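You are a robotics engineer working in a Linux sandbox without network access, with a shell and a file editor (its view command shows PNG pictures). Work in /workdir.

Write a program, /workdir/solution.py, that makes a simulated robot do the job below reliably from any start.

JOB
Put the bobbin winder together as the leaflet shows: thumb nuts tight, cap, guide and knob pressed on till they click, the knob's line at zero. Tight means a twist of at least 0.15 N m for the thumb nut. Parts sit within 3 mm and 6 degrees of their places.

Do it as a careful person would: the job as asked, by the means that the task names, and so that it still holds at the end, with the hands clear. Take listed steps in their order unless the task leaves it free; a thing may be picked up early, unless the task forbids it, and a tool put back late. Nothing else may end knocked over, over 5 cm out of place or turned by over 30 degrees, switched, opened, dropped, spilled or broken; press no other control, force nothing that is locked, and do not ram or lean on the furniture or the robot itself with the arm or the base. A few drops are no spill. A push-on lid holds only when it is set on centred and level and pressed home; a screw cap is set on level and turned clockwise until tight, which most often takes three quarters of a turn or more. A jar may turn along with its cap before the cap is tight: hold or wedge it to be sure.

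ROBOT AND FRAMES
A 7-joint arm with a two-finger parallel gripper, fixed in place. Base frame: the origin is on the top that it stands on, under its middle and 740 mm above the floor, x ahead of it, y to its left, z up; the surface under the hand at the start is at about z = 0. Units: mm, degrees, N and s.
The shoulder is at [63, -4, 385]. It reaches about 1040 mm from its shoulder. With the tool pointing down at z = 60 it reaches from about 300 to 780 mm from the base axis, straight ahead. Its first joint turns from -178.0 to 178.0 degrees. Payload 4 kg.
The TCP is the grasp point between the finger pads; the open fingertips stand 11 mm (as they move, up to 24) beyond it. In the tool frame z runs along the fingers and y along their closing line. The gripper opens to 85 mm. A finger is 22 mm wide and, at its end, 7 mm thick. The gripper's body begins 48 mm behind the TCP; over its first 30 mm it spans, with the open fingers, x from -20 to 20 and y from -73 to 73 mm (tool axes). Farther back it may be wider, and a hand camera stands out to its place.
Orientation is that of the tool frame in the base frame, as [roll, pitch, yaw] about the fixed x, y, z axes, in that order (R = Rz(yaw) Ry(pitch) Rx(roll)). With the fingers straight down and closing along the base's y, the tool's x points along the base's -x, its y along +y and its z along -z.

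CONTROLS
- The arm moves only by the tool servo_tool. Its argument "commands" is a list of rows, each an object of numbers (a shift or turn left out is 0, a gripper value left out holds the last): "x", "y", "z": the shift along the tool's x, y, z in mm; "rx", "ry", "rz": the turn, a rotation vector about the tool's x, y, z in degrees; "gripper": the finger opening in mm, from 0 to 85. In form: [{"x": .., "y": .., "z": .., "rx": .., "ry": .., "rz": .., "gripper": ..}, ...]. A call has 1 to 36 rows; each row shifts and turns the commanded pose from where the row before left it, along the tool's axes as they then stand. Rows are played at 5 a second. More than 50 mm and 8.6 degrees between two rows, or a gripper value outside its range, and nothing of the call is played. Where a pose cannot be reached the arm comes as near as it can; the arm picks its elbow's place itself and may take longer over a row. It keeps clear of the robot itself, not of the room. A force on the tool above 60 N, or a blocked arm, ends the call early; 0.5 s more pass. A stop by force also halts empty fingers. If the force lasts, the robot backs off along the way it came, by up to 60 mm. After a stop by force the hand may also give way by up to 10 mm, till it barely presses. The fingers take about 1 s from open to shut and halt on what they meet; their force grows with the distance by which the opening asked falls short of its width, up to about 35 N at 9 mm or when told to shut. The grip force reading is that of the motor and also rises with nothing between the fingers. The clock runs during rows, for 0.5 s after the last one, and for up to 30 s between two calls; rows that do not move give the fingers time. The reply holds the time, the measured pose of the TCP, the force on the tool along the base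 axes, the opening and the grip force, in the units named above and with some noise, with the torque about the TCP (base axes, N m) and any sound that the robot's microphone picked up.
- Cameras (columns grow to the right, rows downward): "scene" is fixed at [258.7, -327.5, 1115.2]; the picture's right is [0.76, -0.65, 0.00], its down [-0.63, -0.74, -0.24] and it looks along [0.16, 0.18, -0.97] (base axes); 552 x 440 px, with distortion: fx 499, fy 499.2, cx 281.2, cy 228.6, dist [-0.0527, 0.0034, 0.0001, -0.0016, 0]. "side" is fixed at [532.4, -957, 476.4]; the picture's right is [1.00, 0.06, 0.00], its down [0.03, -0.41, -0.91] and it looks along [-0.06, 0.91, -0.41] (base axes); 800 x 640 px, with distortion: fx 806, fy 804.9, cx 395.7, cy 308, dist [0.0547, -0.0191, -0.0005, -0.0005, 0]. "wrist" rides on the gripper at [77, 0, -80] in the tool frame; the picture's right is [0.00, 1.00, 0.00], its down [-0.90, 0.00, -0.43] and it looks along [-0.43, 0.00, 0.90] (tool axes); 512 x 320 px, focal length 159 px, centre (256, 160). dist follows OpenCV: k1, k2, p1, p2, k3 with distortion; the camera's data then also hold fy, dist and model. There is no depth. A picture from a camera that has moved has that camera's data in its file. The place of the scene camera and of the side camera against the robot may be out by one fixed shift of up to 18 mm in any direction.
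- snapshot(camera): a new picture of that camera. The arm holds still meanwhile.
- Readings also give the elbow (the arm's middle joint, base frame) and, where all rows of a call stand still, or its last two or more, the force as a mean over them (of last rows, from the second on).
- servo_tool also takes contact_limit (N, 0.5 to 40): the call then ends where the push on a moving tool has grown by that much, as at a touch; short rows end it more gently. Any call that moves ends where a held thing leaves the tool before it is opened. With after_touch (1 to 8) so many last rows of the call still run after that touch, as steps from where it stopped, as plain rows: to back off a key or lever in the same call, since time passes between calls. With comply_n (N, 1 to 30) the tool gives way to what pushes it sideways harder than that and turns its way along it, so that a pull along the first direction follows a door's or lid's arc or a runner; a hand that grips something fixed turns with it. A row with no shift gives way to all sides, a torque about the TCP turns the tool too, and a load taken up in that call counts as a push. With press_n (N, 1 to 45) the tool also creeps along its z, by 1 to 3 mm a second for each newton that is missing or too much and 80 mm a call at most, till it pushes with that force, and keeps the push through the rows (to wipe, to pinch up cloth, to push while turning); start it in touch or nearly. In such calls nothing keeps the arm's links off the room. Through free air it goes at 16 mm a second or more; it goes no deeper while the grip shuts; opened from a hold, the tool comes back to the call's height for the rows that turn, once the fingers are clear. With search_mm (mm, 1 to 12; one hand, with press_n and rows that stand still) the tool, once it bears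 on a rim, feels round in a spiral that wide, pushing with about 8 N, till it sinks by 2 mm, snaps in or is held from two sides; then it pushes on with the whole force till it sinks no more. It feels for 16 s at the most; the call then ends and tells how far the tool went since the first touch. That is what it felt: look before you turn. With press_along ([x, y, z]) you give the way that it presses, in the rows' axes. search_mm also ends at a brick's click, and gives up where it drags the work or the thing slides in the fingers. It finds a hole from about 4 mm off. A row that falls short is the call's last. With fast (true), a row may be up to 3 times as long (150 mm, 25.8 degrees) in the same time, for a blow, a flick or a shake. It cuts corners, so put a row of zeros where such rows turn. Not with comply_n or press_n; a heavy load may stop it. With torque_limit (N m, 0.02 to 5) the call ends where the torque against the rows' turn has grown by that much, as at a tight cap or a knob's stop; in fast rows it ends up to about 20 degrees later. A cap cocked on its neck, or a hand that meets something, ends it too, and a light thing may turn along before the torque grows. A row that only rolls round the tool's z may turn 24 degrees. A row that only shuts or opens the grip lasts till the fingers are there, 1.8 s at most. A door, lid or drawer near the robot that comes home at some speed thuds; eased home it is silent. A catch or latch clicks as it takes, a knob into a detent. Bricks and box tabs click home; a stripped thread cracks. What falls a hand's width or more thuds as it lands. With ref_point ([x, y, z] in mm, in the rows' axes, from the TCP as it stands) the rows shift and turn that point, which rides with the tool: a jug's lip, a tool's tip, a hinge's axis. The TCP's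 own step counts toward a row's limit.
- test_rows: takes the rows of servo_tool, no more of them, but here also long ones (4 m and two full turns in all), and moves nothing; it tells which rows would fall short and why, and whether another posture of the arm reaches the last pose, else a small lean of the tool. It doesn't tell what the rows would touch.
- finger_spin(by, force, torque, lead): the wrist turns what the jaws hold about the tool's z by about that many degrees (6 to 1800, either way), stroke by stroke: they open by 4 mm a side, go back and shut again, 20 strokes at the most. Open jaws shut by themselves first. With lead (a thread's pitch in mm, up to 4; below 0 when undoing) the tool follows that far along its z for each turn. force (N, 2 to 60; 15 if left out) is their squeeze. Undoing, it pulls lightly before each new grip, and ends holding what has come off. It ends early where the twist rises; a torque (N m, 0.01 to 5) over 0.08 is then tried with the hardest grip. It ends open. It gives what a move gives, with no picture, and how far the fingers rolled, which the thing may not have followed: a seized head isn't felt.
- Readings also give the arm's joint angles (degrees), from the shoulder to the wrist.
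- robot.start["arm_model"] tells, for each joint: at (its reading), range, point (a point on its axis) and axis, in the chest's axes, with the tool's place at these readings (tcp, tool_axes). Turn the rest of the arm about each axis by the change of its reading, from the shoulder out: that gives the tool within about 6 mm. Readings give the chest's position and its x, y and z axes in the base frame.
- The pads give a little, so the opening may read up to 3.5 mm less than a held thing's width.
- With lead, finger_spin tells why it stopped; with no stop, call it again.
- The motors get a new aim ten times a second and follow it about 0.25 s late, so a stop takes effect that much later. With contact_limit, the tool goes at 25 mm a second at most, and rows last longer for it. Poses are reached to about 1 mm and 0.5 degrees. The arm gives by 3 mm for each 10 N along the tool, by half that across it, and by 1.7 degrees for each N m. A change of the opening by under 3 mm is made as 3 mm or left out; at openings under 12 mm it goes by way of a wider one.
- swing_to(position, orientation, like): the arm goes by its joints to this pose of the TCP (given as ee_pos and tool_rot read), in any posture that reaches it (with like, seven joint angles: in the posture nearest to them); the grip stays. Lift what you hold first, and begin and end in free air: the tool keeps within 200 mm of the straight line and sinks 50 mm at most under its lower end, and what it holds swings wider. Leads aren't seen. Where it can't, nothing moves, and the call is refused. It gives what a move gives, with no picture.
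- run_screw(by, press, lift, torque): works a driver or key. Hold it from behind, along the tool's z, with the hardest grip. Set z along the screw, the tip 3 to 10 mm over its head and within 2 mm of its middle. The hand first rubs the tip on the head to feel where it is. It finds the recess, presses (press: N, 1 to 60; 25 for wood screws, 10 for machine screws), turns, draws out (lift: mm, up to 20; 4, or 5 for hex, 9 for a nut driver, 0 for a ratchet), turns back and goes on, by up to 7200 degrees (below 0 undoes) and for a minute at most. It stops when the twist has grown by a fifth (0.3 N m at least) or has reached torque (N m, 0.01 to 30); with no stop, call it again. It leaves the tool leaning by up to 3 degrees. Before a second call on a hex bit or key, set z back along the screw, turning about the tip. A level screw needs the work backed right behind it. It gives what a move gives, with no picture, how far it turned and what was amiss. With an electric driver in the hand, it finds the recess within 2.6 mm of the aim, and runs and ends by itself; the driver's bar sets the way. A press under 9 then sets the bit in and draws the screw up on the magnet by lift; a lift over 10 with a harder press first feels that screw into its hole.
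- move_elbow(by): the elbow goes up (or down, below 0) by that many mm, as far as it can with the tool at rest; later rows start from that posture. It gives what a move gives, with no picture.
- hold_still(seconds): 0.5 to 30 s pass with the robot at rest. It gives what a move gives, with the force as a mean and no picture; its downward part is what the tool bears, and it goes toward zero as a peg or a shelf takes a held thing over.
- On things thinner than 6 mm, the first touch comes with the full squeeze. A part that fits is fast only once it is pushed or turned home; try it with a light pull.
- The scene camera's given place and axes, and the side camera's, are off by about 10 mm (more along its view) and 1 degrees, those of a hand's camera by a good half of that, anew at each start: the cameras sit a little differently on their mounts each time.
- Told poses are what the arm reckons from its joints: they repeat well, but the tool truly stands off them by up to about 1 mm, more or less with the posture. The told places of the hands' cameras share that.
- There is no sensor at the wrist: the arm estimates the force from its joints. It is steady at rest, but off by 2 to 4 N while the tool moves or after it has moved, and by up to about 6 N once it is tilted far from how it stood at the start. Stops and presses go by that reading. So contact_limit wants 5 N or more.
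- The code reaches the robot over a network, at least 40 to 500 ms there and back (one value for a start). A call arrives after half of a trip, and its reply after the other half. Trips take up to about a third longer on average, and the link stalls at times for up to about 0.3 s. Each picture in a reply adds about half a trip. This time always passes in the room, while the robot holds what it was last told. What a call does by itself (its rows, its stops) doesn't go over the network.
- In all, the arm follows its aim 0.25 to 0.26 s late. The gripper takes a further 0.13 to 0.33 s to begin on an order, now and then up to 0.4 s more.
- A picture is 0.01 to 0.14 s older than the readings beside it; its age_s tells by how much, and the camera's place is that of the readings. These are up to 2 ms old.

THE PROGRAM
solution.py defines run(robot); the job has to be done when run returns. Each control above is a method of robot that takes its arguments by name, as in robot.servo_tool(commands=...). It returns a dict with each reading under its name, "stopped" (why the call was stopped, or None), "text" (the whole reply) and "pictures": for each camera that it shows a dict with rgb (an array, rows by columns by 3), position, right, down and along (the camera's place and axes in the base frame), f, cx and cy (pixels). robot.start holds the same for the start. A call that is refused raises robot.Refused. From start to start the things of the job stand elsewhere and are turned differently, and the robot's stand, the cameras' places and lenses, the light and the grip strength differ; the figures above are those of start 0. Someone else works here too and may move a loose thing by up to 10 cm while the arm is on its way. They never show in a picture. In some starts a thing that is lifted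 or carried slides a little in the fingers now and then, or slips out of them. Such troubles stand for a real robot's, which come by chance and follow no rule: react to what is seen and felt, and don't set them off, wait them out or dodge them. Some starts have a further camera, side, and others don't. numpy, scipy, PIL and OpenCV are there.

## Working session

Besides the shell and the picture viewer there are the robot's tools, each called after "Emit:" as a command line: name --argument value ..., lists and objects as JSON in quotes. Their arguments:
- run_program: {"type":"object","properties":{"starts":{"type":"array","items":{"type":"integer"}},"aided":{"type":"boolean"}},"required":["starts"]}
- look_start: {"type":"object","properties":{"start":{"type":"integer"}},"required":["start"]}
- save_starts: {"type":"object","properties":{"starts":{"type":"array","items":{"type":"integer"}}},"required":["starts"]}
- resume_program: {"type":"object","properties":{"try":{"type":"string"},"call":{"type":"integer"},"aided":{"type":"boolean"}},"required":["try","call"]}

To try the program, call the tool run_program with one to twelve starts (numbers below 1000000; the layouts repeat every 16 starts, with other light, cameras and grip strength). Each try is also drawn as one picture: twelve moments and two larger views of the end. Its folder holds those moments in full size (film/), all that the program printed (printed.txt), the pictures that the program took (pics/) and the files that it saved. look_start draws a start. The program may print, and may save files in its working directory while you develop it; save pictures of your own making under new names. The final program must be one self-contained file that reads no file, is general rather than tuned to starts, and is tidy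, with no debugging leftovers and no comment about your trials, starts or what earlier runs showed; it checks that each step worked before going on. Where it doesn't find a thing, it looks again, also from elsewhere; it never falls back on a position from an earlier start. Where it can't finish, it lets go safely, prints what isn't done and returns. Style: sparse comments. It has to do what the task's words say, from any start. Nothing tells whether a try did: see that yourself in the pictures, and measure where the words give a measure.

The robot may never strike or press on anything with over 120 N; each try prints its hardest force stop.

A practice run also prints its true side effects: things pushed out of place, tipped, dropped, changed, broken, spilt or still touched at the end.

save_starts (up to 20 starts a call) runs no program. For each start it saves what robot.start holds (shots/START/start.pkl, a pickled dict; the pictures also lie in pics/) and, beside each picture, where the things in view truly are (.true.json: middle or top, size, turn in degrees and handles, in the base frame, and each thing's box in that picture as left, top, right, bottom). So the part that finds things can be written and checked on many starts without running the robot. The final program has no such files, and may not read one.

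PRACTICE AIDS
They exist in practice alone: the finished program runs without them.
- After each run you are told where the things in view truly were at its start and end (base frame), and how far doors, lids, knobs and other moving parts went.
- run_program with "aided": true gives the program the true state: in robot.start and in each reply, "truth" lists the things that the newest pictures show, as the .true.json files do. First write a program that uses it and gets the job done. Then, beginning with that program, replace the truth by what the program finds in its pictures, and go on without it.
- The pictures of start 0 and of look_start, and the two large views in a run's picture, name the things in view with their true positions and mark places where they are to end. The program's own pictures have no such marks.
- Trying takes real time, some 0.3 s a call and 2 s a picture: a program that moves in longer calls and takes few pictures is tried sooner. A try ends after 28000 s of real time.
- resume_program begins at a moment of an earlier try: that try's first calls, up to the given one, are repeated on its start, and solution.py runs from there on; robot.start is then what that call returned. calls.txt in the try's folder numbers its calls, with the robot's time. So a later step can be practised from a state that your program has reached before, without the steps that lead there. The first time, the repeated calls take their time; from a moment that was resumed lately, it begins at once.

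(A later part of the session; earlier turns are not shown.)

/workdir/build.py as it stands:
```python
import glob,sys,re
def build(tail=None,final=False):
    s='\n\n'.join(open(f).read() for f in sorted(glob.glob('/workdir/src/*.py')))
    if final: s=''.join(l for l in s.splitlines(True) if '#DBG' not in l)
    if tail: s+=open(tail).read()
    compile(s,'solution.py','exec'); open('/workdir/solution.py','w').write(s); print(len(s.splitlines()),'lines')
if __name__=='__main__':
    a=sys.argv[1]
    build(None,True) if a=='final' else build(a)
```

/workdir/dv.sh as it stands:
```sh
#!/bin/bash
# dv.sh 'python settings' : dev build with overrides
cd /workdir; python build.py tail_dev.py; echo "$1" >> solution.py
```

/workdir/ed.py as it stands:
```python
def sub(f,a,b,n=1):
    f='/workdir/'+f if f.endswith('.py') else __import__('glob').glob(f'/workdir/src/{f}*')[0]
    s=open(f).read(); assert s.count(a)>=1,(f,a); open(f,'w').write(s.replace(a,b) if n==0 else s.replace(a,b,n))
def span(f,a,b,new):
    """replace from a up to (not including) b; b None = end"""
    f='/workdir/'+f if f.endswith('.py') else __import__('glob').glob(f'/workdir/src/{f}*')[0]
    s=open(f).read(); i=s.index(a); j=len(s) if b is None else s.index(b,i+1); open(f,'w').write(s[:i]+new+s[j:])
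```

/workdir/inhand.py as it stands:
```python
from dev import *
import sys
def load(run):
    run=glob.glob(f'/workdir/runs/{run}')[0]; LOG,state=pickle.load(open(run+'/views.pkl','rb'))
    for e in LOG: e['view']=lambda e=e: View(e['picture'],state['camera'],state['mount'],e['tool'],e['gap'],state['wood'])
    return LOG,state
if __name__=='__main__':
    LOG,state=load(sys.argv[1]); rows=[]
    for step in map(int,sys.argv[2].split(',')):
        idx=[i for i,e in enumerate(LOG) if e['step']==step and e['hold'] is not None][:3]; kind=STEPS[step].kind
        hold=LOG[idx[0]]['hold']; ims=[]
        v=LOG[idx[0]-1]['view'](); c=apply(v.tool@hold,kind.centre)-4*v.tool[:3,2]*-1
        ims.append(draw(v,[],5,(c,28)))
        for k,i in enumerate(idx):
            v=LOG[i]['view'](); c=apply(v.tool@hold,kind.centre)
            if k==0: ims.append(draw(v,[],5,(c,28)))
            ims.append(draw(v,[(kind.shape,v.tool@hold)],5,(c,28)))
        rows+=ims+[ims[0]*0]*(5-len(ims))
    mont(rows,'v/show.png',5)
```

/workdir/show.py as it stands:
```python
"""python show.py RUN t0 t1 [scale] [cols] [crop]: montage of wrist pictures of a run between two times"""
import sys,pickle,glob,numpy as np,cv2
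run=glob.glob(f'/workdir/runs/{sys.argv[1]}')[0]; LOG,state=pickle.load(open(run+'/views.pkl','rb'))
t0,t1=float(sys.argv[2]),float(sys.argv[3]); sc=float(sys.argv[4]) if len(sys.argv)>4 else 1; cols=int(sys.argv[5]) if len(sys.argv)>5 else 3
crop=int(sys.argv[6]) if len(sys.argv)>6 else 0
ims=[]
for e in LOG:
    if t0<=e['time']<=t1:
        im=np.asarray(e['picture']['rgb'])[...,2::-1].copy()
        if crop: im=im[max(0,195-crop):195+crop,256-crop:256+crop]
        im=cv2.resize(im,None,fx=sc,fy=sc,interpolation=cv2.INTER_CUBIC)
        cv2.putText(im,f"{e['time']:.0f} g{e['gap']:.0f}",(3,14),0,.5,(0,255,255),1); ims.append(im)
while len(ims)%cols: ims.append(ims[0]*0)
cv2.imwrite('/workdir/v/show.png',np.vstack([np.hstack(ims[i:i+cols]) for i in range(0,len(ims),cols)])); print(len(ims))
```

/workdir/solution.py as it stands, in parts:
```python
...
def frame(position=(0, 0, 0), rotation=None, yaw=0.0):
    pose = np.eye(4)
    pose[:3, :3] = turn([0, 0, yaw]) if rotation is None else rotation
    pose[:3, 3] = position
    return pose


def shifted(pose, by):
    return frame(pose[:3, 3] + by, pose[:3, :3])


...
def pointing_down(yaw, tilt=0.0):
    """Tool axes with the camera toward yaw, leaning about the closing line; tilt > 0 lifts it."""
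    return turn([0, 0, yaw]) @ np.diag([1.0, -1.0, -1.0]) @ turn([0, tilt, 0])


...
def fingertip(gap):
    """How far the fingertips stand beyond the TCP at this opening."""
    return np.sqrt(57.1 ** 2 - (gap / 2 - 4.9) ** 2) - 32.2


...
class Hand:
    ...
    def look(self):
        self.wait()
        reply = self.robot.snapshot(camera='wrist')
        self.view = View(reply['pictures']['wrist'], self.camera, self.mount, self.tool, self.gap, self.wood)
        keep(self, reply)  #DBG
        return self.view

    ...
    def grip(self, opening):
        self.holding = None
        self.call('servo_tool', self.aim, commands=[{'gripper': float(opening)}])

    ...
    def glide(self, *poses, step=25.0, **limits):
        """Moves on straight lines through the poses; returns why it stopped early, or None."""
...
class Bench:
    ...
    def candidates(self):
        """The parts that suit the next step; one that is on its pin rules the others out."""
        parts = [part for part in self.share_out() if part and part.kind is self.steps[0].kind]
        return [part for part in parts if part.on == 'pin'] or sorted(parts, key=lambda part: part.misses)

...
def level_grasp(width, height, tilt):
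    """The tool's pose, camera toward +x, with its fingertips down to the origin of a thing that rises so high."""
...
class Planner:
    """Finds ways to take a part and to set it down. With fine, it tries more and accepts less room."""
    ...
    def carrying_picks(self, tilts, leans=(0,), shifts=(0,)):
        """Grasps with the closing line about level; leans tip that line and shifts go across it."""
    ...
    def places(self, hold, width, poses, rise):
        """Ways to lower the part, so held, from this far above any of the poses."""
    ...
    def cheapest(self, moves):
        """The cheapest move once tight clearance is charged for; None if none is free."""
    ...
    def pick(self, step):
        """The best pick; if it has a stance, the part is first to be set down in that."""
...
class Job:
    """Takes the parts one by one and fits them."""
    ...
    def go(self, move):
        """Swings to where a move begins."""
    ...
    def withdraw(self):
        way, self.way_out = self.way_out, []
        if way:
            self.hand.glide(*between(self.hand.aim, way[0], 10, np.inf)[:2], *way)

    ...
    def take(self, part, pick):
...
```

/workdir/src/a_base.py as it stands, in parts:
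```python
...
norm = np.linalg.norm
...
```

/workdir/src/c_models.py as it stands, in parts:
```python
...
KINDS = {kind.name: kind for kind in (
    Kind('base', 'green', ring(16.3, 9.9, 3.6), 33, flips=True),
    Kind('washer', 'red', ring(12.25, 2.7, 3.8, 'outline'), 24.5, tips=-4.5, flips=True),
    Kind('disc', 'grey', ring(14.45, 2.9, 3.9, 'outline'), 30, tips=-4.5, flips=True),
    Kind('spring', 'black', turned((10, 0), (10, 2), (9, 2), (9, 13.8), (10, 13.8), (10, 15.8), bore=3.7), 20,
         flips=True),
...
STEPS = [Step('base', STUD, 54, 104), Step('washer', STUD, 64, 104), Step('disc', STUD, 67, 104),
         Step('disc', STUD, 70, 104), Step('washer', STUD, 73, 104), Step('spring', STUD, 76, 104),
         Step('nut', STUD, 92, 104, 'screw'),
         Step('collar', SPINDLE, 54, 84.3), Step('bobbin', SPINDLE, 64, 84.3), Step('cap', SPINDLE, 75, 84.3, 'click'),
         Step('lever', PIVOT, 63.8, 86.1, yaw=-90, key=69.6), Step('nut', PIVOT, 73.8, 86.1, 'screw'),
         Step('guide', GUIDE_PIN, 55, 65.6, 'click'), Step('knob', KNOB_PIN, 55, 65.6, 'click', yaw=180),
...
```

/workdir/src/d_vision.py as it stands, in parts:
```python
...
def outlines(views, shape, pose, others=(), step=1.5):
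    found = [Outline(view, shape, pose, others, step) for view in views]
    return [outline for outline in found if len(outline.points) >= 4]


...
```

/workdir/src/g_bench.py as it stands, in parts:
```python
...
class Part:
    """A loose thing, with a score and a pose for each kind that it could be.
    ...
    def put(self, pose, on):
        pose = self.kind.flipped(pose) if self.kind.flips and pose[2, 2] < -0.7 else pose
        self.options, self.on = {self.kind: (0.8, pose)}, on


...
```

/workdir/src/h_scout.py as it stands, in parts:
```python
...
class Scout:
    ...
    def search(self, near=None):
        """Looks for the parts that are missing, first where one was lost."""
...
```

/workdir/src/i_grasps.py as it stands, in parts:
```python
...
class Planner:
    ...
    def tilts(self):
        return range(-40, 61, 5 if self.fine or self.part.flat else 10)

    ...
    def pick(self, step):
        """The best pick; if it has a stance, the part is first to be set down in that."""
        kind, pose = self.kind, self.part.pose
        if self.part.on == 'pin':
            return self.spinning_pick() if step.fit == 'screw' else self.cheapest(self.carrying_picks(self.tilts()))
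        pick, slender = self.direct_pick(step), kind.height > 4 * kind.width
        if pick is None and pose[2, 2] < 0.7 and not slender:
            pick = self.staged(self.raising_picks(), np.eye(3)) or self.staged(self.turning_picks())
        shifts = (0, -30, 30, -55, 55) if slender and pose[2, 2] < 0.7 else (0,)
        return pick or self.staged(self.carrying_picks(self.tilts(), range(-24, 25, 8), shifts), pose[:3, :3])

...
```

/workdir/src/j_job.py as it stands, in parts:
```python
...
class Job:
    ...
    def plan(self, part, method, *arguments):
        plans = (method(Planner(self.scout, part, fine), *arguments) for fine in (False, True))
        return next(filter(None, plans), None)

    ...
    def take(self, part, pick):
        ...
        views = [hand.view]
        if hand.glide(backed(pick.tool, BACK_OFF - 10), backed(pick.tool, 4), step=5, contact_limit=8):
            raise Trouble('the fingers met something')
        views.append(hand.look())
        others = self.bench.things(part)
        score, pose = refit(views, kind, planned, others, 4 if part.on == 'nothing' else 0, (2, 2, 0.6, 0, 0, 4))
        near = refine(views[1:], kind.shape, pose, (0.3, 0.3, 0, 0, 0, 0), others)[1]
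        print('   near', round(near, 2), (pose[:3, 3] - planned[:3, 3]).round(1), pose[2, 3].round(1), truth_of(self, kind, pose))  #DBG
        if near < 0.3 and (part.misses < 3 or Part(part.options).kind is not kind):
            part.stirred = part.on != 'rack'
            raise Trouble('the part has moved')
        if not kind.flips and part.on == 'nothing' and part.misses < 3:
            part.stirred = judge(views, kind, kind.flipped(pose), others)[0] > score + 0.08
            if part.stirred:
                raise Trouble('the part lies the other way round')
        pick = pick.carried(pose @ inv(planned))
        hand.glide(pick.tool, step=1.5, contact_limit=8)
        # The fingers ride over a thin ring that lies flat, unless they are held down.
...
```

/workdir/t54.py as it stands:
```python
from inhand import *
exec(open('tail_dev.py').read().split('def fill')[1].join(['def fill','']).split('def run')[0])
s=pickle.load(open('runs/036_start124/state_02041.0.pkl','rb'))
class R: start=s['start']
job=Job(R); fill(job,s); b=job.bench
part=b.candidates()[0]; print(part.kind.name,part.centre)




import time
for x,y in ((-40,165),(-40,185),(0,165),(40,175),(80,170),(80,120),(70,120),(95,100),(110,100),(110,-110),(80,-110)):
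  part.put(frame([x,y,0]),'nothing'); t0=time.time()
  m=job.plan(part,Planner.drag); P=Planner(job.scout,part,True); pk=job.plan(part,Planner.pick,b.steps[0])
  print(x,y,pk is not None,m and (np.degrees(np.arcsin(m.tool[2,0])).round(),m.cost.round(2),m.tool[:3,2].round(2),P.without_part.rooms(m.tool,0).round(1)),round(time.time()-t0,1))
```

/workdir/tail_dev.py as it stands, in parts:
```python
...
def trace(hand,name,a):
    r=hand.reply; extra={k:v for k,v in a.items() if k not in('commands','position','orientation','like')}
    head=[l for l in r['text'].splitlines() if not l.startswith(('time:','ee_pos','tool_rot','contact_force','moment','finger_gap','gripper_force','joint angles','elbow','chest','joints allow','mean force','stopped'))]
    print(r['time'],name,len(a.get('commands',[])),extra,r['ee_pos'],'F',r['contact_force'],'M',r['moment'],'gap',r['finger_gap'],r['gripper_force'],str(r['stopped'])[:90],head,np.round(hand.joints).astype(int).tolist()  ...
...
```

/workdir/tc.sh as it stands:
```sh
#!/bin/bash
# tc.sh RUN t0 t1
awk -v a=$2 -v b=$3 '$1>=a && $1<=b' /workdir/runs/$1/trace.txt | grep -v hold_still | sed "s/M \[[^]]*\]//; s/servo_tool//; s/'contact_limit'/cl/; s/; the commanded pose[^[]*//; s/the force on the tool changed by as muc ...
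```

Emit:
resume_program --try "036_start126" --call 537

```text
start 126: the program ran to its end; ended at 1283 s after 3 calls; force stops 0; side effects: none; picture: runs/038_start126/film.png
truly, at the start (base frame, mm): winder housing middle [520.0, -115.0, 58.0], turned 125.0 degrees; tension base middle [186.0, 164.0, 5.0], turned 138.0 degrees; felt washer middle [322.0, 223.0, 26.0], turned -45.0 degrees; tension disc middle [279.0, 265.0, 26.0], turned -45.0 degrees; tension disc middle [364.0, 180.0, 26.0], turned -45.0 degrees; felt washer middle [407.0, 138.0, 26.0], turned -45.0 degrees; tension spring middle [206.0, 238.0, 8.0], turned 69.0 degrees; stop lever middle [351.0, -212.0, 5.0], turned 81.0 degrees; drive collar middle [335.0, -126.0, 5.0], turned -148.0 degrees; empty bobbin middle [458.0, -304.0, 6.0], turned -90.0 degrees; felt pad middle [377.0, 304.0, 5.0], turned -85.0 degrees; cone holder middle [344.0, 1.0, 21.0], turned -177.0 degrees; quilting thread cone middle [464.0, 357.0, 50.0], turned -113.0 degrees; square mast middle [244.0, 301.0, 89.0], turned -45.0 degrees; eyelet bar middle [768.0, -256.0, 14.0], turned -40.0 degrees; thumb nut middle [224.0, 3.0, 7.0], turned 52.0 degrees
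truly, at the end (base frame, mm): winder housing middle [520.0, -115.0, 58.0], turned 125.0 degrees; tension base middle [544.0, -88.0, 59.0], turned -52.0 degrees; felt washer middle [544.0, -87.0, 74.0], turned -101.0 degrees; tension disc middle [545.0, -87.0, 71.0], turned -54.0 degrees; tension disc middle [544.0, -87.0, 68.0], turned -84.0 degrees; felt washer middle [544.0, -87.0, 65.0], turned -69.0 degrees; tension spring middle [544.0, -88.0, 84.0], turned -76.0 degrees; stop lever middle [450.0, -42.0, 69.0], turned 35.0 degrees; drive collar middle [497.0, -16.0, 59.0], turned -113.0 degrees; empty bobbin middle [497.0, -16.0, 70.0], turned -130.0 degrees; felt pad middle [377.0, 304.0, 5.0], turned -85.0 degrees; cone holder middle [344.0, 1.0, 21.0], turned -177.0 degrees; quilting thread cone middle [464.0, 357.0, 50.0], turned -113.0 degrees; square mast middle [244.0, 301.0, 89.0], turned -45.0 degrees; eyelet bar middle [768.0, -256.0, 14.0], turned -40.0 degrees; thumb nut middle [545.0, -88.0, 99.0], turned -8.0 degrees
resume /workdir/runs/036_start126/state_01276.7.pkl 1276.7
0, in run
    try: job.assemble()
         ~~~~~~~~~~~~^^
  File "solution.py", line 2398, in assemble
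    self.do_next()
    ~~~~~~~~~~~~^^
  File "solution.py", line 2382, in do_next
    self.advance(bench.steps[0])
    ~~~~~~~~~~~~^^^^^^^^^^^^^^^^
  File "solution.py", line 2322, in advance
    part, pick = self.reach_for(step)
                 ~~~~~~~~~~~~~~^^^^^^
  File "solution.py", line 2509, in reach_for
    hand.grip(pick.opening); self.go(pick); hand.look(); self.take(part,pick); self.withdraw()
              ^^^^^^^^^^^^
AttributeError: 'NoneType' object has no attribute 'opening'

left 6 cpu 1
```

```bash
cd /workdir; cat > x_under.py <<'E'

_r2=Job.reach_for; UNDER=[]
def reach_for(self,step):
    if not UNDER:
        UNDER.append(1); hand=self.hand; part=self.bench.candidates()[0]; kind=part.kind
        P=Planner(self.scout,part); pick=P.cheapest(P.carrying_picks((45,)))
        hand.grip(pick.opening); self.go(pick); hand.look(); self.take(part,pick); self.withdraw()
        tool=frame([175,UY,0],yaw=180)@frame([0,0,kind.tips])@level_grasp(kind.width,kind.height-kind.tips,45)
        pose=tool@self.grasp.hold
        P=Planner(self.scout,part,True); place=P.cheapest(P.places(self.grasp.hold,pick.width,[pose],45))
        self.go(place); hand.glide(shifted(tool,[0,0,1]),step=4,contact_limit=8); hand.glide(shifted(tool,[-55,0,1]),step=4,contact_limit=8)
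        hand.grip(kind.width+10); self.grasp=None; hand.glide(shifted(tool,[0,0,25]),step=8); hand.grip(0)
        R=pointing_down(180,65); tip=R@[-11,0,fingertip(0)]
        hand.glide(frame([165,UY,11]-tip,R),step=5); hand.glide(frame([UX+kind.width/2+3,UY,11]-tip,R),step=2,contact_limit=8)
        hand.glide(frame([190,UY,30]-tip,R),step=5); hand.grip(50); hand.look()
        self.bench.parts.remove(part); print('   UNDER done')
    return _r2(self,step)
Job.reach_for=reach_for
E
./dv.sh 'RESUME_T=1276.7; UX=78; UY=150'; cat x_under.py >> solution.py
```

```text
2501 lines
```

Emit:
resume_program --try "036_start126" --call 537

```text
start 126: the program ran to its end; ended at 2163 s after 479 calls; force stops 0; side effects: none; picture: runs/039_start126/film.png
truly, at the start (base frame, mm): winder housing middle [520.0, -115.0, 58.0], turned 125.0 degrees; tension base middle [186.0, 164.0, 5.0], turned 138.0 degrees; felt washer middle [322.0, 223.0, 26.0], turned -45.0 degrees; tension disc middle [279.0, 265.0, 26.0], turned -45.0 degrees; tension disc middle [364.0, 180.0, 26.0], turned -45.0 degrees; felt washer middle [407.0, 138.0, 26.0], turned -45.0 degrees; tension spring middle [206.0, 238.0, 8.0], turned 69.0 degrees; stop lever middle [351.0, -212.0, 5.0], turned 81.0 degrees; drive collar middle [335.0, -126.0, 5.0], turned -148.0 degrees; empty bobbin middle [458.0, -304.0, 6.0], turned -90.0 degrees; felt pad middle [377.0, 304.0, 5.0], turned -85.0 degrees; cone holder middle [344.0, 1.0, 21.0], turned -177.0 degrees; quilting thread cone middle [464.0, 357.0, 50.0], turned -113.0 degrees; square mast middle [244.0, 301.0, 89.0], turned -45.0 degrees; eyelet bar middle [768.0, -256.0, 14.0], turned -40.0 degrees; thumb nut middle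 [224.0, 3.0, 7.0], turned 52.0 degrees
truly, at the end (base frame, mm): winder housing middle [520.0, -115.0, 58.0], turned 125.0 degrees; tension base middle [544.0, -88.0, 59.0], turned -52.0 degrees; felt washer middle [544.0, -87.0, 74.0], turned -101.0 degrees; tension disc middle [545.0, -87.0, 71.0], turned -54.0 degrees; tension disc middle [544.0, -87.0, 68.0], turned -84.0 degrees; tension spring middle [544.0, -88.0, 84.0], turned -76.0 degrees; stop lever middle [450.0, -42.0, 69.0], turned 35.0 degrees; drive collar middle [497.0, -16.0, 59.0], turned -113.0 degrees; empty bobbin middle [497.0, -16.0, 70.0], turned -130.0 degrees; felt pad middle [547.0, -208.0, 59.0], turned -117.0 degrees; cone holder middle [546.0, -209.0, 84.0], turned 158.0 degrees; quilting thread cone middle [546.0, -209.0, 113.0], turned 102.0 degrees; square mast middle [509.0, -155.0, 129.0], turned -55.0 degrees; eyelet bar middle [509.0, -156.0, 198.0], turned -55.0 degrees; thumb nut middle [545.0, -88.0, 99.0], turned -8.0 degrees; thumb nut middle [433.0, -53.0, 81.0], turned 42.0 degrees
resume /workdir/runs/036_start126/state_01276.7.pkl 1276.7
left 0 cpu 69
```

```bash
cd /workdir; grep -v "track\|measure" runs/039_start126/log.txt | head -60 | cut -c1-150
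```

```text
   near 0.69 [ 0.8 -0.9 -0.8] -0.1 
   refused [ 32.  57.   1. 103.  10.  62.   4.] [  2.  65. -30. 118.  12.  45. 142.] 2
   UNDER done
   TROUBLE 1351.4 it is not where it was seen
   new knob 0.84 [ 79. 150.   8.] 0.0
   settled 0.68 (array([ 79., 150.,   8.]), np.float64(0.0))  3
   drag [60.  0.  0.] [ 0.94  0.   -0.34]
   leaning 0.06 102
   settled 0.03 (array([119., 137.,  14.]), np.float64(90.0))  3
   TROUBLE 1430.7 it is not where it was seen
   new knob 0.84 [ 81. 147.   8.] 0.0
   settled 0.69 (array([ 81., 147.,   8.]), np.float64(0.0))  3
   drag [60.  0.  0.] [ 0.94  0.   -0.34]
   leaning 0.05 110
   settled 0.03 (array([116., 139.,  14.]), np.float64(90.0))  3
   TROUBLE 1527.3 it is not where it was seen
   new knob 0.92 [ 85. 148.   8.] 0.0
   settled 0.65 (array([ 85., 148.,   8.]), np.float64(0.0))  3
   drag [60.  0.  0.] [ 0.92  0.   -0.39]
   leaning 0.19 39
   settled 0.04 (array([118., 154.,  14.]), np.float64(90.0))  3
   new knob 0.84 [ 87. 147.   8.] 0.0
   settled 0.76 (array([ 88., 148.,   8.]), np.float64(0.0))  3
knob t 1674.5 nothing [ 88. 148.   8.] lean 0.0 tilt 60.0 cost 3.7 stage
   review {'knob': 0.61} [ 88.2 147.6   8.2]
   near 0.0 [-0. -0.  0.] 0.2 
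   TROUBLE 1687.8 the part has moved
   settled 0.85 (array([ 88., 148.,   8.]), np.float64(0.0))  3
knob t 1704.8 nothing [ 88. 148.   8.] lean 0.0 tilt 60.0 cost 6.7 stage
   review {'knob': 0.28} [ 88.3 147.6   8.1]
   settled 0.83 (array([ 88., 148.,   8.]), np.float64(0.0))  3
knob t 1725.3 nothing [ 88. 148.   8.] lean 0.0 tilt 60.0 cost 9.8 stage
   review {'knob': 0.57} [ 88.3 147.6   8. ]
   near 0.0 [ 0. -0.  0.] 0.0 
   TROUBLE 1738.8 the part has moved
   settled 0.74 (array([ 88., 148.,   8.]), np.float64(0.0))  3
knob t 1756.2 nothing [ 88. 148.   8.] lean 0.0 tilt 60.0 cost 11.8 stage
   review {'knob': 0.75} [ 88.3 147.6   8.1]
   near 0.0 [ 0. -0.  0.] 0.1 
knob t 1806.0 nothing [ 390. -331.    8.] lean 0.0 tilt 0.0 cost 0.1 
   review {'knob': 0.87} [ 389.8 -330.8    8.3]
   near 0.82 [-0.2 -0.4  0.9] 1.2 
   enter 0.0  -6.1 off [-0.1  0.5] F [-0.4, 0.4, 1.7]
   press 20 True 56.3
   on pin 0.89 [-0.1  0.4  1.2] | 0.93 [0.3 1.2 3.3] 1.0 True 
   on pin 0.75 [-0.1  0.2  0.4] | 0.77 [0.1 0.1 0.5] 1.0 True 
   tick [-0.1  0.2  0.4] 1.8
pad t 1878.9 nothing [377. 303.   4.] lean 0.0 tilt 10.0 cost 0.1 
   review {'pad': 0.72} [377. 303.   4.]
   near 0.74 [0.1 0.  0.2] -0.1 
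   enter 0.0  -5.4 off [ 0.4 -0.4] F [2.7, -1.1, 2.4]
   on pin 0.95 [ 0.  -0.3  1.2] | 0.96 [ 0.  -0.2  2.1] 1.0 False 
   on pin 0.73 [-0.  -0.6 -0.4] | 0.78 [-0.  -0.6 -0.4] 1.0 False 
   tick [-0.  -0.6 -0.4] 0.3
holder t 1950.1 nothing [344.   1.  21.] lean 0.0 tilt -20.0 cost 0.4 
   review {'nut': 0.33, 'holder': 0.74} [342.9   1.8  20.4]
   near 0.74 [-0.7 -0.  -0.4] -0.7 
   enter 0.0  -3.4 off [0.3 0.2] F [-1.6, 0.0, 6.9]
   down 61.8 want 62.8 [ 0.5  0.4 -1.2] 0.59
   on pin 0.75 [-0.3  0.3 -0.3] | 0.8 [-1.  -0.1  2.7] 5.0 True 
```

```bash
cd /workdir; ./tc.sh 039_start126 1385 1420 170; grep -n "press_n': 7" runs/039_start126/trace.txt | cut -c1-300; python show.py 039_start126 1345 1432 0.75 4
```

```text
1386.7 swing_to 0 {} [187.4, 100.4, 84.4] F [-1.6, 0.0, 1.8]  gap 44.0 0.0  [-20, 73, -30, 114, 8, 56, 147]
1391.1 swing_to 0 {} [193.4, 182.2, 84.3] F [-1.7, -5.0, 1.4]  gap 44.0 0.1  [15, 74, -32, 96, 12, 74, 148]
1397.3  1 {} [193.4, 182.0, 84.3] F [-1.7, -5.1, 1.4]  gap 0.0 25.5  
1399.0 swing_to 0 {} [177.8, 150.1, 61.6] F [-0.6, -2.4, 1.9]  gap 0.0 25.6  [-1, 83, -30, 98, 8, 71, 148]
1402.6  14 {cl: 8} [114.5, 150.2, 39.2] F [0.7, -3.6, 1.2]  gap 0.0 25.8  
1404.5  6 {cl: 6} [106.8, 149.6, 36.6] F [0.8, -3.1, 1.5]  gap 0.0 26.5  
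1405.9  3 {'press_n': 7, } [107.2, 149.5, 36.4] F [1.9, -3.1, 6.6]  gap 0.0 21.8  
1410.9  21 {'press_n': 7, } [166.5, 150.0, 20.7] F [-5.7, -3.9, 6.3]  gap 0.0 26.0  
1412.8  6 {} [240.0, 150.4, 61.1] F [-2.0, -3.9, 0.7]  gap 0.0 26.1  
1414.8  1 {} [239.6, 149.9, 60.9] F [-2.0, -3.6, 1.3]  gap 60.5 0.1  
1416.2 swing_to 0 {} [238.9, 149.2, 131.3] F [-0.8, -2.7, 0.4]  gap 60.5 0.0  [-3, 76, -34, 91, 6, 85, 147]
1418.8 swing_to 0 {} [208.7, 132.6, 71.7] F [-0.4, -2.7, 1.2]  gap 60.5 0.1  [8, 65, -32, 113, 23, 55, 131]
49:1405.9 servo_tool 3 {'press_n': 7, 'press_along': [-0.9402881270104191, 0.0017822150138704777, 0.3403748843743949]} [107.2, 149.5, 36.4] F [1.9, -3.1, 6.6] M [0.09, 0.0, -0.49] gap 0.0 21.8 None [] 
50:1410.9 servo_tool 21 {'press_n': 7, 'press_along': [-0.9396926207859083, -0.0, 0.34202014332566877]} [166.5, 150.0, 20.7] F [-5.7, -3.9, 6.3] M [0.1, -0.58, -0.46] gap 0.0 26.0 None [] 
88:1502.0 servo_tool 3 {'press_n': 7, 'press_along': [-0.9408807689542258, 0.001773619498734718, 0.3387332769096937]} [109.1, 146.8, 36.3] F [1.0, -3.5, 7.6] M [0.09, -0.11, -0.33] gap 0.0 21.7 None [] 
89:1506.9 servo_tool 21 {'press_n': 7, 'press_along': [-0.9396926207859083, -0.0, 0.34202014332566877]} [168.5, 147.3, 20.7] F [-3.7, -3.9, 4.3] M [0.02, -0.31, -0.41] gap 0.0 24.3 None [] 
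132:1615.4 servo_tool 3 {'press_n': 7, 'press_along': [-0.9198214973217377, 0.0047931828812440985, 0.3923078363513318]} [112.3, 147.5, 37.4] F [0.3, -2.5, 7.9] M [0.17, -0.25, -0.39] gap 0.0 22.3 None [] 
133:1620.4 servo_tool 21 {'press_n': 7, 'press_along': [-0.9205048534524403, -0.0, 0.3907311284892738]} [172.1, 147.2, 19.6] F [-2.8, -3.6, 2.2] M [0.23, -0.24, -0.38] gap 0.0 18.2 None [] 
12
```

View /workdir/v/show.png

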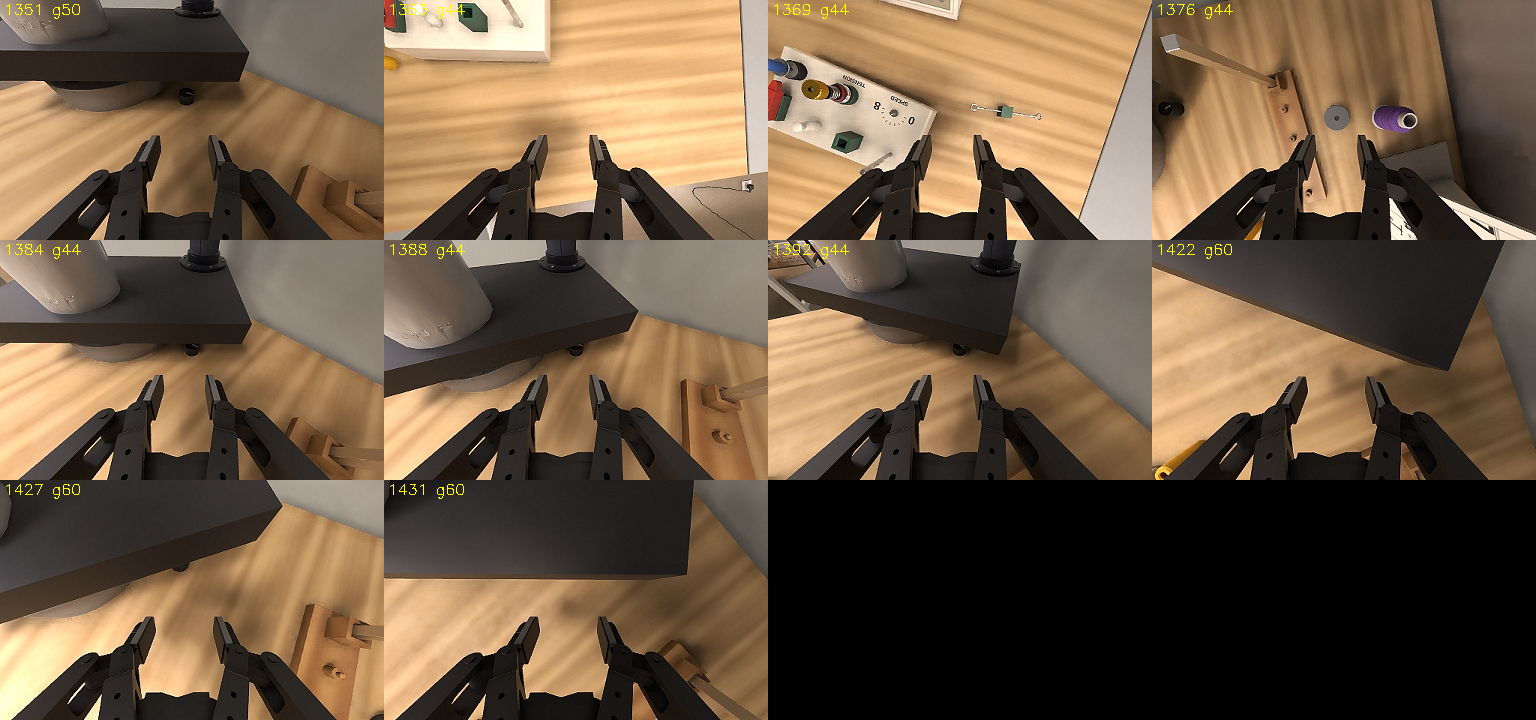

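```bash
cd /workdir; cp src_old8/i_grasps.py src/i_grasps.py; cat > e2.py <<'E'
from ed import *
sub('i','''        shifts = (0, -30, 30, -55, 55) if slender and pose[2, 2] < 0.7 else (0,)
''','''        # A short grasp reaches farther under the stand's plate.
        shifts = (0, -0.45 * min(kind.height, 16))[:1 + self.fine]
        if slender and pose[2, 2] < 0.7:
            shifts = (0, -30, 30, -55, 55)
''')
sub('i',"range(-40, 61, 5 if self.fine or self.part.flat else 10)","[*range(-40, 61, 5 if self.fine or self.part.flat else 10), *[63] * self.fine]")
sub('j','''        if near < 0.3 and (part.misses < 3 or Part(part.options).kind is not kind):
''','''        in_sight = outlines(views[1:], kind.shape, pose, others)
        if in_sight and near < 0.3 and (part.misses < 3 or Part(part.options).kind is not kind):
''')
E
python e2.py; OMP_NUM_THREADS=1 timeout 500 python - <<'E'
s=open('/workdir/t54.py').read()
s=s[:s.index('for x,y')]+'''
for name in ('knob','collar','nut','cap','lever'):
 part.kind=KINDS[name]; st=[s for s in STEPS if s.kind is part.kind][0]
 for x,y in ((88,150),(84,150),(80,150),(76,150),(72,150)):
  part.put(frame([x,y,0]),'nothing'); t0=time.time()
  m=job.plan(part,Planner.pick,st)
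  print(name,122-x,m and (int(np.degrees(np.arcsin(m.tool[2,0])).round()),float(m.cost.round(2))),round(time.time()-t0,1),end=' | ')
 print()
'''
exec(s)
E
```

```text
knob [-40.31 164.55   8.02]
knob 34 (60, 1.79) 2.4 | knob 38 (60, 2.77) 2.4 | knob 42 (63, 3.58) 2.5 | knob 46 (63, 5.1) 2.5 | knob 50 None 2.4 | 
collar 34 (60, 1.57) 2.5 | collar 38 (60, 2.47) 2.5 | collar 42 (63, 3.41) 2.5 | collar 46 (63, 3.75) 2.5 | collar 50 None 2.4 | 
nut 34 (63, 2.1) 1.1 | nut 38 (63, 3.04) 1.1 | nut 42 (63, 4.57) 1.1 | nut 46 (63, 4.13) 2.5 | nut 50 None 2.5 | 
cap 34 (63, 2.91) 1.1 | cap 38 (63, 3.02) 1.1 | cap 42 (63, 3.57) 2.7 | cap 46 (63, 4.16) 2.7 | cap 50 None 2.6 | 
lever 34 (50, 0.86) 0.1 | lever 38 (60, 1.07) 0.1 | lever 42 (60, 1.06) 0.1 | lever 46 (60, 1.05) 0.1 | lever 50 (60, 1.29) 0.1 | 
```

```bash
cd /workdir; python - <<'E'
from ed import *
sub('i',"[*range(-40, 61, 5 if self.fine or self.part.flat else 10), *[63] * self.fine]","range(-42, 64, 5) if self.fine else range(-40, 61, 5 if self.part.flat else 10)")
E
./dv.sh 'RESUME_T=1276.7; UX=77; UY=150'; cat x_under.py >> solution.py
```

```text
2502 lines
```

Emit:
resume_program --try "036_start126" --call 537

```text
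start 126: the program ran to its end; ended at 1793 s after 296 calls; force stops 0; side effects: none; picture: runs/040_start126/film.png
truly, at the start (base frame, mm): winder housing middle [520.0, -115.0, 58.0], turned 125.0 degrees; tension base middle [186.0, 164.0, 5.0], turned 138.0 degrees; felt washer middle [322.0, 223.0, 26.0], turned -45.0 degrees; tension disc middle [279.0, 265.0, 26.0], turned -45.0 degrees; tension disc middle [364.0, 180.0, 26.0], turned -45.0 degrees; felt washer middle [407.0, 138.0, 26.0], turned -45.0 degrees; tension spring middle [206.0, 238.0, 8.0], turned 69.0 degrees; stop lever middle [351.0, -212.0, 5.0], turned 81.0 degrees; drive collar middle [335.0, -126.0, 5.0], turned -148.0 degrees; empty bobbin middle [458.0, -304.0, 6.0], turned -90.0 degrees; felt pad middle [377.0, 304.0, 5.0], turned -85.0 degrees; cone holder middle [344.0, 1.0, 21.0], turned -177.0 degrees; quilting thread cone middle [464.0, 357.0, 50.0], turned -113.0 degrees; square mast middle [244.0, 301.0, 89.0], turned -45.0 degrees; eyelet bar middle [768.0, -256.0, 14.0], turned -40.0 degrees; thumb nut middle [224.0, 3.0, 7.0], turned 52.0 degrees
truly, at the end (base frame, mm): winder housing middle [520.0, -115.0, 58.0], turned 125.0 degrees; tension base middle [544.0, -88.0, 59.0], turned -52.0 degrees; felt washer middle [544.0, -87.0, 74.0], turned -101.0 degrees; tension disc middle [545.0, -87.0, 71.0], turned -54.0 degrees; tension disc middle [544.0, -87.0, 68.0], turned -84.0 degrees; tension spring middle [544.0, -88.0, 84.0], turned -76.0 degrees; stop lever middle [450.0, -42.0, 69.0], turned 35.0 degrees; drive collar middle [497.0, -16.0, 59.0], turned -113.0 degrees; empty bobbin middle [497.0, -16.0, 70.0], turned -130.0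 degrees; felt pad middle [546.0, -209.0, 59.0], turned -116.0 degrees; cone holder middle [547.0, -209.0, 84.0], turned 158.0 degrees; quilting thread cone middle [548.0, -209.0, 113.0], turned 117.0 degrees; square mast middle [509.0, -156.0, 129.0], turned -55.0 degrees; eyelet bar middle [509.0, -156.0, 198.0], turned -56.0 degrees; thumb nut middle [545.0, -88.0, 99.0], turned -8.0 degrees; thumb nut middle [433.0, -53.0, 81.0], turned 42.0 degrees
resume /workdir/runs/036_start126/state_01276.7.pkl 1276.7
left 0 cpu 19
```

```bash
cd /workdir; grep -v "track" runs/040_start126/log.txt | head -32 | cut -c1-150
```

```text
   near 0.69 [ 0.8 -0.9 -0.8] -0.1 
   refused [ 32.  57.   1. 104.  11.  62.   3.] [  2.  65. -30. 118.  12.  45. 142.] 2
   UNDER done
   TROUBLE 1351.0 it is not where it was seen
   new knob 0.8 [ 76. 150.   8.] 0.0
   settled 0.67 (array([ 77., 150.,   8.]), np.float64(0.0))  3
knob t 1393.1 nothing [ 77. 150.   8.] lean 0.0 tilt 63.0 cost 3.9 stage
   review {'knob': 0.31, 'pad': 0.09} [ 77.6 150.    8.2]
   near 0.0 [ 0. -0.  0.] 0.2 
   measure 0.61 [ 0.3  0.1  0.2 -0.1] | 0.85 [ 1.1 -0.  -0.5 -4.1]  
   measure 0.59 [ 0.3 -0.1  0.2 -0.1] | 0.78 [ 0.9 -0.1 -0.5 -1.7]  
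knob t 1444.2 nothing [ 390. -330.    8.] lean 0.0 tilt 0.0 cost 0.1 
   review {'knob': 0.84} [ 390.5 -329.7    8.3]
   near 0.79 [-0.5 -0.4  1. ] 1.2 
   measure 0.91 [ 0.   0.  -0.   0.1] | 0.91 [ 0.   0.  -0.   0.1]  
   measure 0.88 [-0.   0.1 -0.   0.1] | 0.89 [ 0.   0.1 -0.1  0.6]  
   measure 0.82 [-0.   0.1 -0.   0.1] | 0.86 [ 0.   0.1 -0.1  0.8]  
   enter 0.0  -5.9 off [0.4 0.1] F [-1.0, -0.4, 2.5]
   press 20 True 56.7
   on pin 0.88 [0.1 0.1 1.4] | 0.92 [0.8 0.9 4.4] 2.0 True 
   on pin 0.81 [-0.  -0.5  0.3] | 0.81 [ 0.  -0.5  0.3] 0.0 True 
   tick [-0.  -0.5  0.3] 0.8
pad t 1516.9 nothing [377. 303.   4.] lean 0.0 tilt 10.0 cost 0.1 
   review {'pad': 0.75} [376.6 303.4   4.1]
   near 0.71 [ 0.2 -0.3 -0.2] -0.4 
   measure 0.63 [-0.6 -0.5 -0.5 -0.1] | 0.84 [ 0.4  0.  -2.1 -0. ]  
   measure 0.63 [-0.3 -0.2 -0.3 -0.1] | 0.87 [ 0.5  0.1 -2.1 -0.1]  
   measure 0.62 [-0.3 -0.2 -0.3 -0.1] | 0.86 [ 0.5  0.  -2.2 -0.1]  
   enter 0.0  -5.9 off [-0.2 -0.2] F [0.6, -1.6, 1.9]
   on pin 0.93 [-0.3  0.1  0.9] | 0.96 [-0.2 -0.1  0.8] 3.0 False 
   on pin 0.79 [-0.3 -0.5 -0.3] | 0.84 [-0.3 -0.5 -0.1] 1.0 False 
   tick [-0.3 -0.5 -0.3] 0.1
```

```bash
cd /workdir; cat kn.py | head -30; cat > sm.py <<'E'
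import sys,glob,re,collections,numpy as np
for run in sorted(glob.glob('/workdir/runs/'+sys.argv[1])):
    log=open(run+'/log.txt').read(); tr=open(run+'/trace.txt').read()
    c=collections.Counter(re.findall(r'TROUBLE \S+ (.{1,28})',log))
    fs=[(float(l.split()[0]),np.linalg.norm(eval(re.search(r' F (\[[^\]]*\])',l)[1]))) for l in tr.splitlines() if ' swing_to ' in l]
    t,f=max(fs,key=lambda e:e[1])
    print(run.split('/')[-1],'T',tr.splitlines()[-1].split()[0],'swingF',round(f),'snap',len(re.findall('heard:[^\n]*(?:snap|click)',tr)),'thud',tr.count('thud'),'tight',log.count('torque asked'),dict(c),re.findall('END.*',log))
E
python sm.py '036_*'; ./dv.sh 'pass'
```

```text
"""kn.py RUNGLOB [show]: direction of the knob's line in the later views; clicks and torque stops"""
from inhand import *
import re
ims=[]
for f in sorted(glob.glob(f'/workdir/runs/{sys.argv[1]}')):
    L,S=load(f.split('/')[-1]); H=S['housing']; top=apply(H,[*KNOB_PIN,72.6])
    others=[(KINDS[k].shape,H@p) for k,p in S['mounted'] if k!='knob']
    V=[(e,e['view']()) for e in L if e['step']>=13 and norm(e['tool'][:3,3]-top)<200]
    t13=max(e['time'] for e in L if e['step']==13)
    V=[(e,v) for e,v in V if (e['step']>13 or e['time']>=t13) and v.shows(top+level_grid(14,7),[(e_k.shape,v.tool@e['hold']) for e_k in [STEPS[min(e['step'],18)].kind] if e['hold'] is not None],shrink=0).all()]
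    V=sorted(V,key=lambda ev:ev[1].grain(top)*norm(ev[1].eye-top)/(ev[1].eye-top)[2])[:6]; out=[]
    for e,v in V:
        x,y=np.meshgrid(np.arange(-16,16,.2),np.arange(16,-16,-.2))
        im=sample(v.rgb,v.project(apply(H,np.stack([x+KNOB_PIN[0],y+KNOB_PIN[1],0*x+72.6],-1)))); g=im.mean(-1)
        zone=(x>-11)&(x<-2.5)&(abs(y)<5); w=np.maximum(g-(g[zone].max()+np.percentile(g[zone],20))/2,0)*zone
        cols=w.sum(0)>0
        if cols.sum()>25 and np.median(g[np.hypot(x,y)<11])<0.7*g[zone].max():
            yc=(w*y).sum(0)[cols]/w.sum(0)[cols]; out.append(f"{np.degrees(np.arctan(np.polyfit(x[0][cols],yc,1)[0])):.1f}@{v.grain(top):.1f}")
        ims.append(np.clip(im[...,::-1],0,255).astype(np.uint8))
    ims+=[ims[0]*0]*(6-len(V))
    log=open(f+'/log.txt').read()
    print(f.split('/')[-1],'line',' '.join(out),'clicks',len(re.findall(r'press \d+ True',log)),'tight',log.count('torque asked'))
cv2.imwrite('/workdir/v/a.png',np.vstack([np.hstack(ims[i:i+6]) for i in range(0,len(ims),6)]))
036_start124 T 4455.2 swingF 38 snap 2 thud 0 tight 2 {'it is not where it was seen': 6, 'there is no way to take it': 8, 'the part has moved': 2, 'the arm was stopped on its w': 1} ['END there is no way to take it', 'END it was not found']
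036_start125 T 1740.5 swingF 6 snap 3 thud 0 tight 2 {'the part has moved': 1} []
036_start126 T 1631.6 swingF 4 snap 3 thud 0 tight 2 {} []
036_start127 T 2152.5 swingF 4 snap 3 thud 0 tight 2 {} []
036_start128 T 1579.3 swingF 6 snap 3 thud 0 tight 2 {} []
036_start129 T 1618.0 swingF 4 snap 3 thud 0 tight 2 {} []
036_start130 T 2075.8 swingF 5 snap 3 thud 0 tight 2 {'the part has moved': 1, 'there is no way to take it': 8} []
036_start131 T 1641.0 swingF 3 snap 3 thud 1 tight 2 {'the part slipped out of the ': 1} []
2502 lines
```

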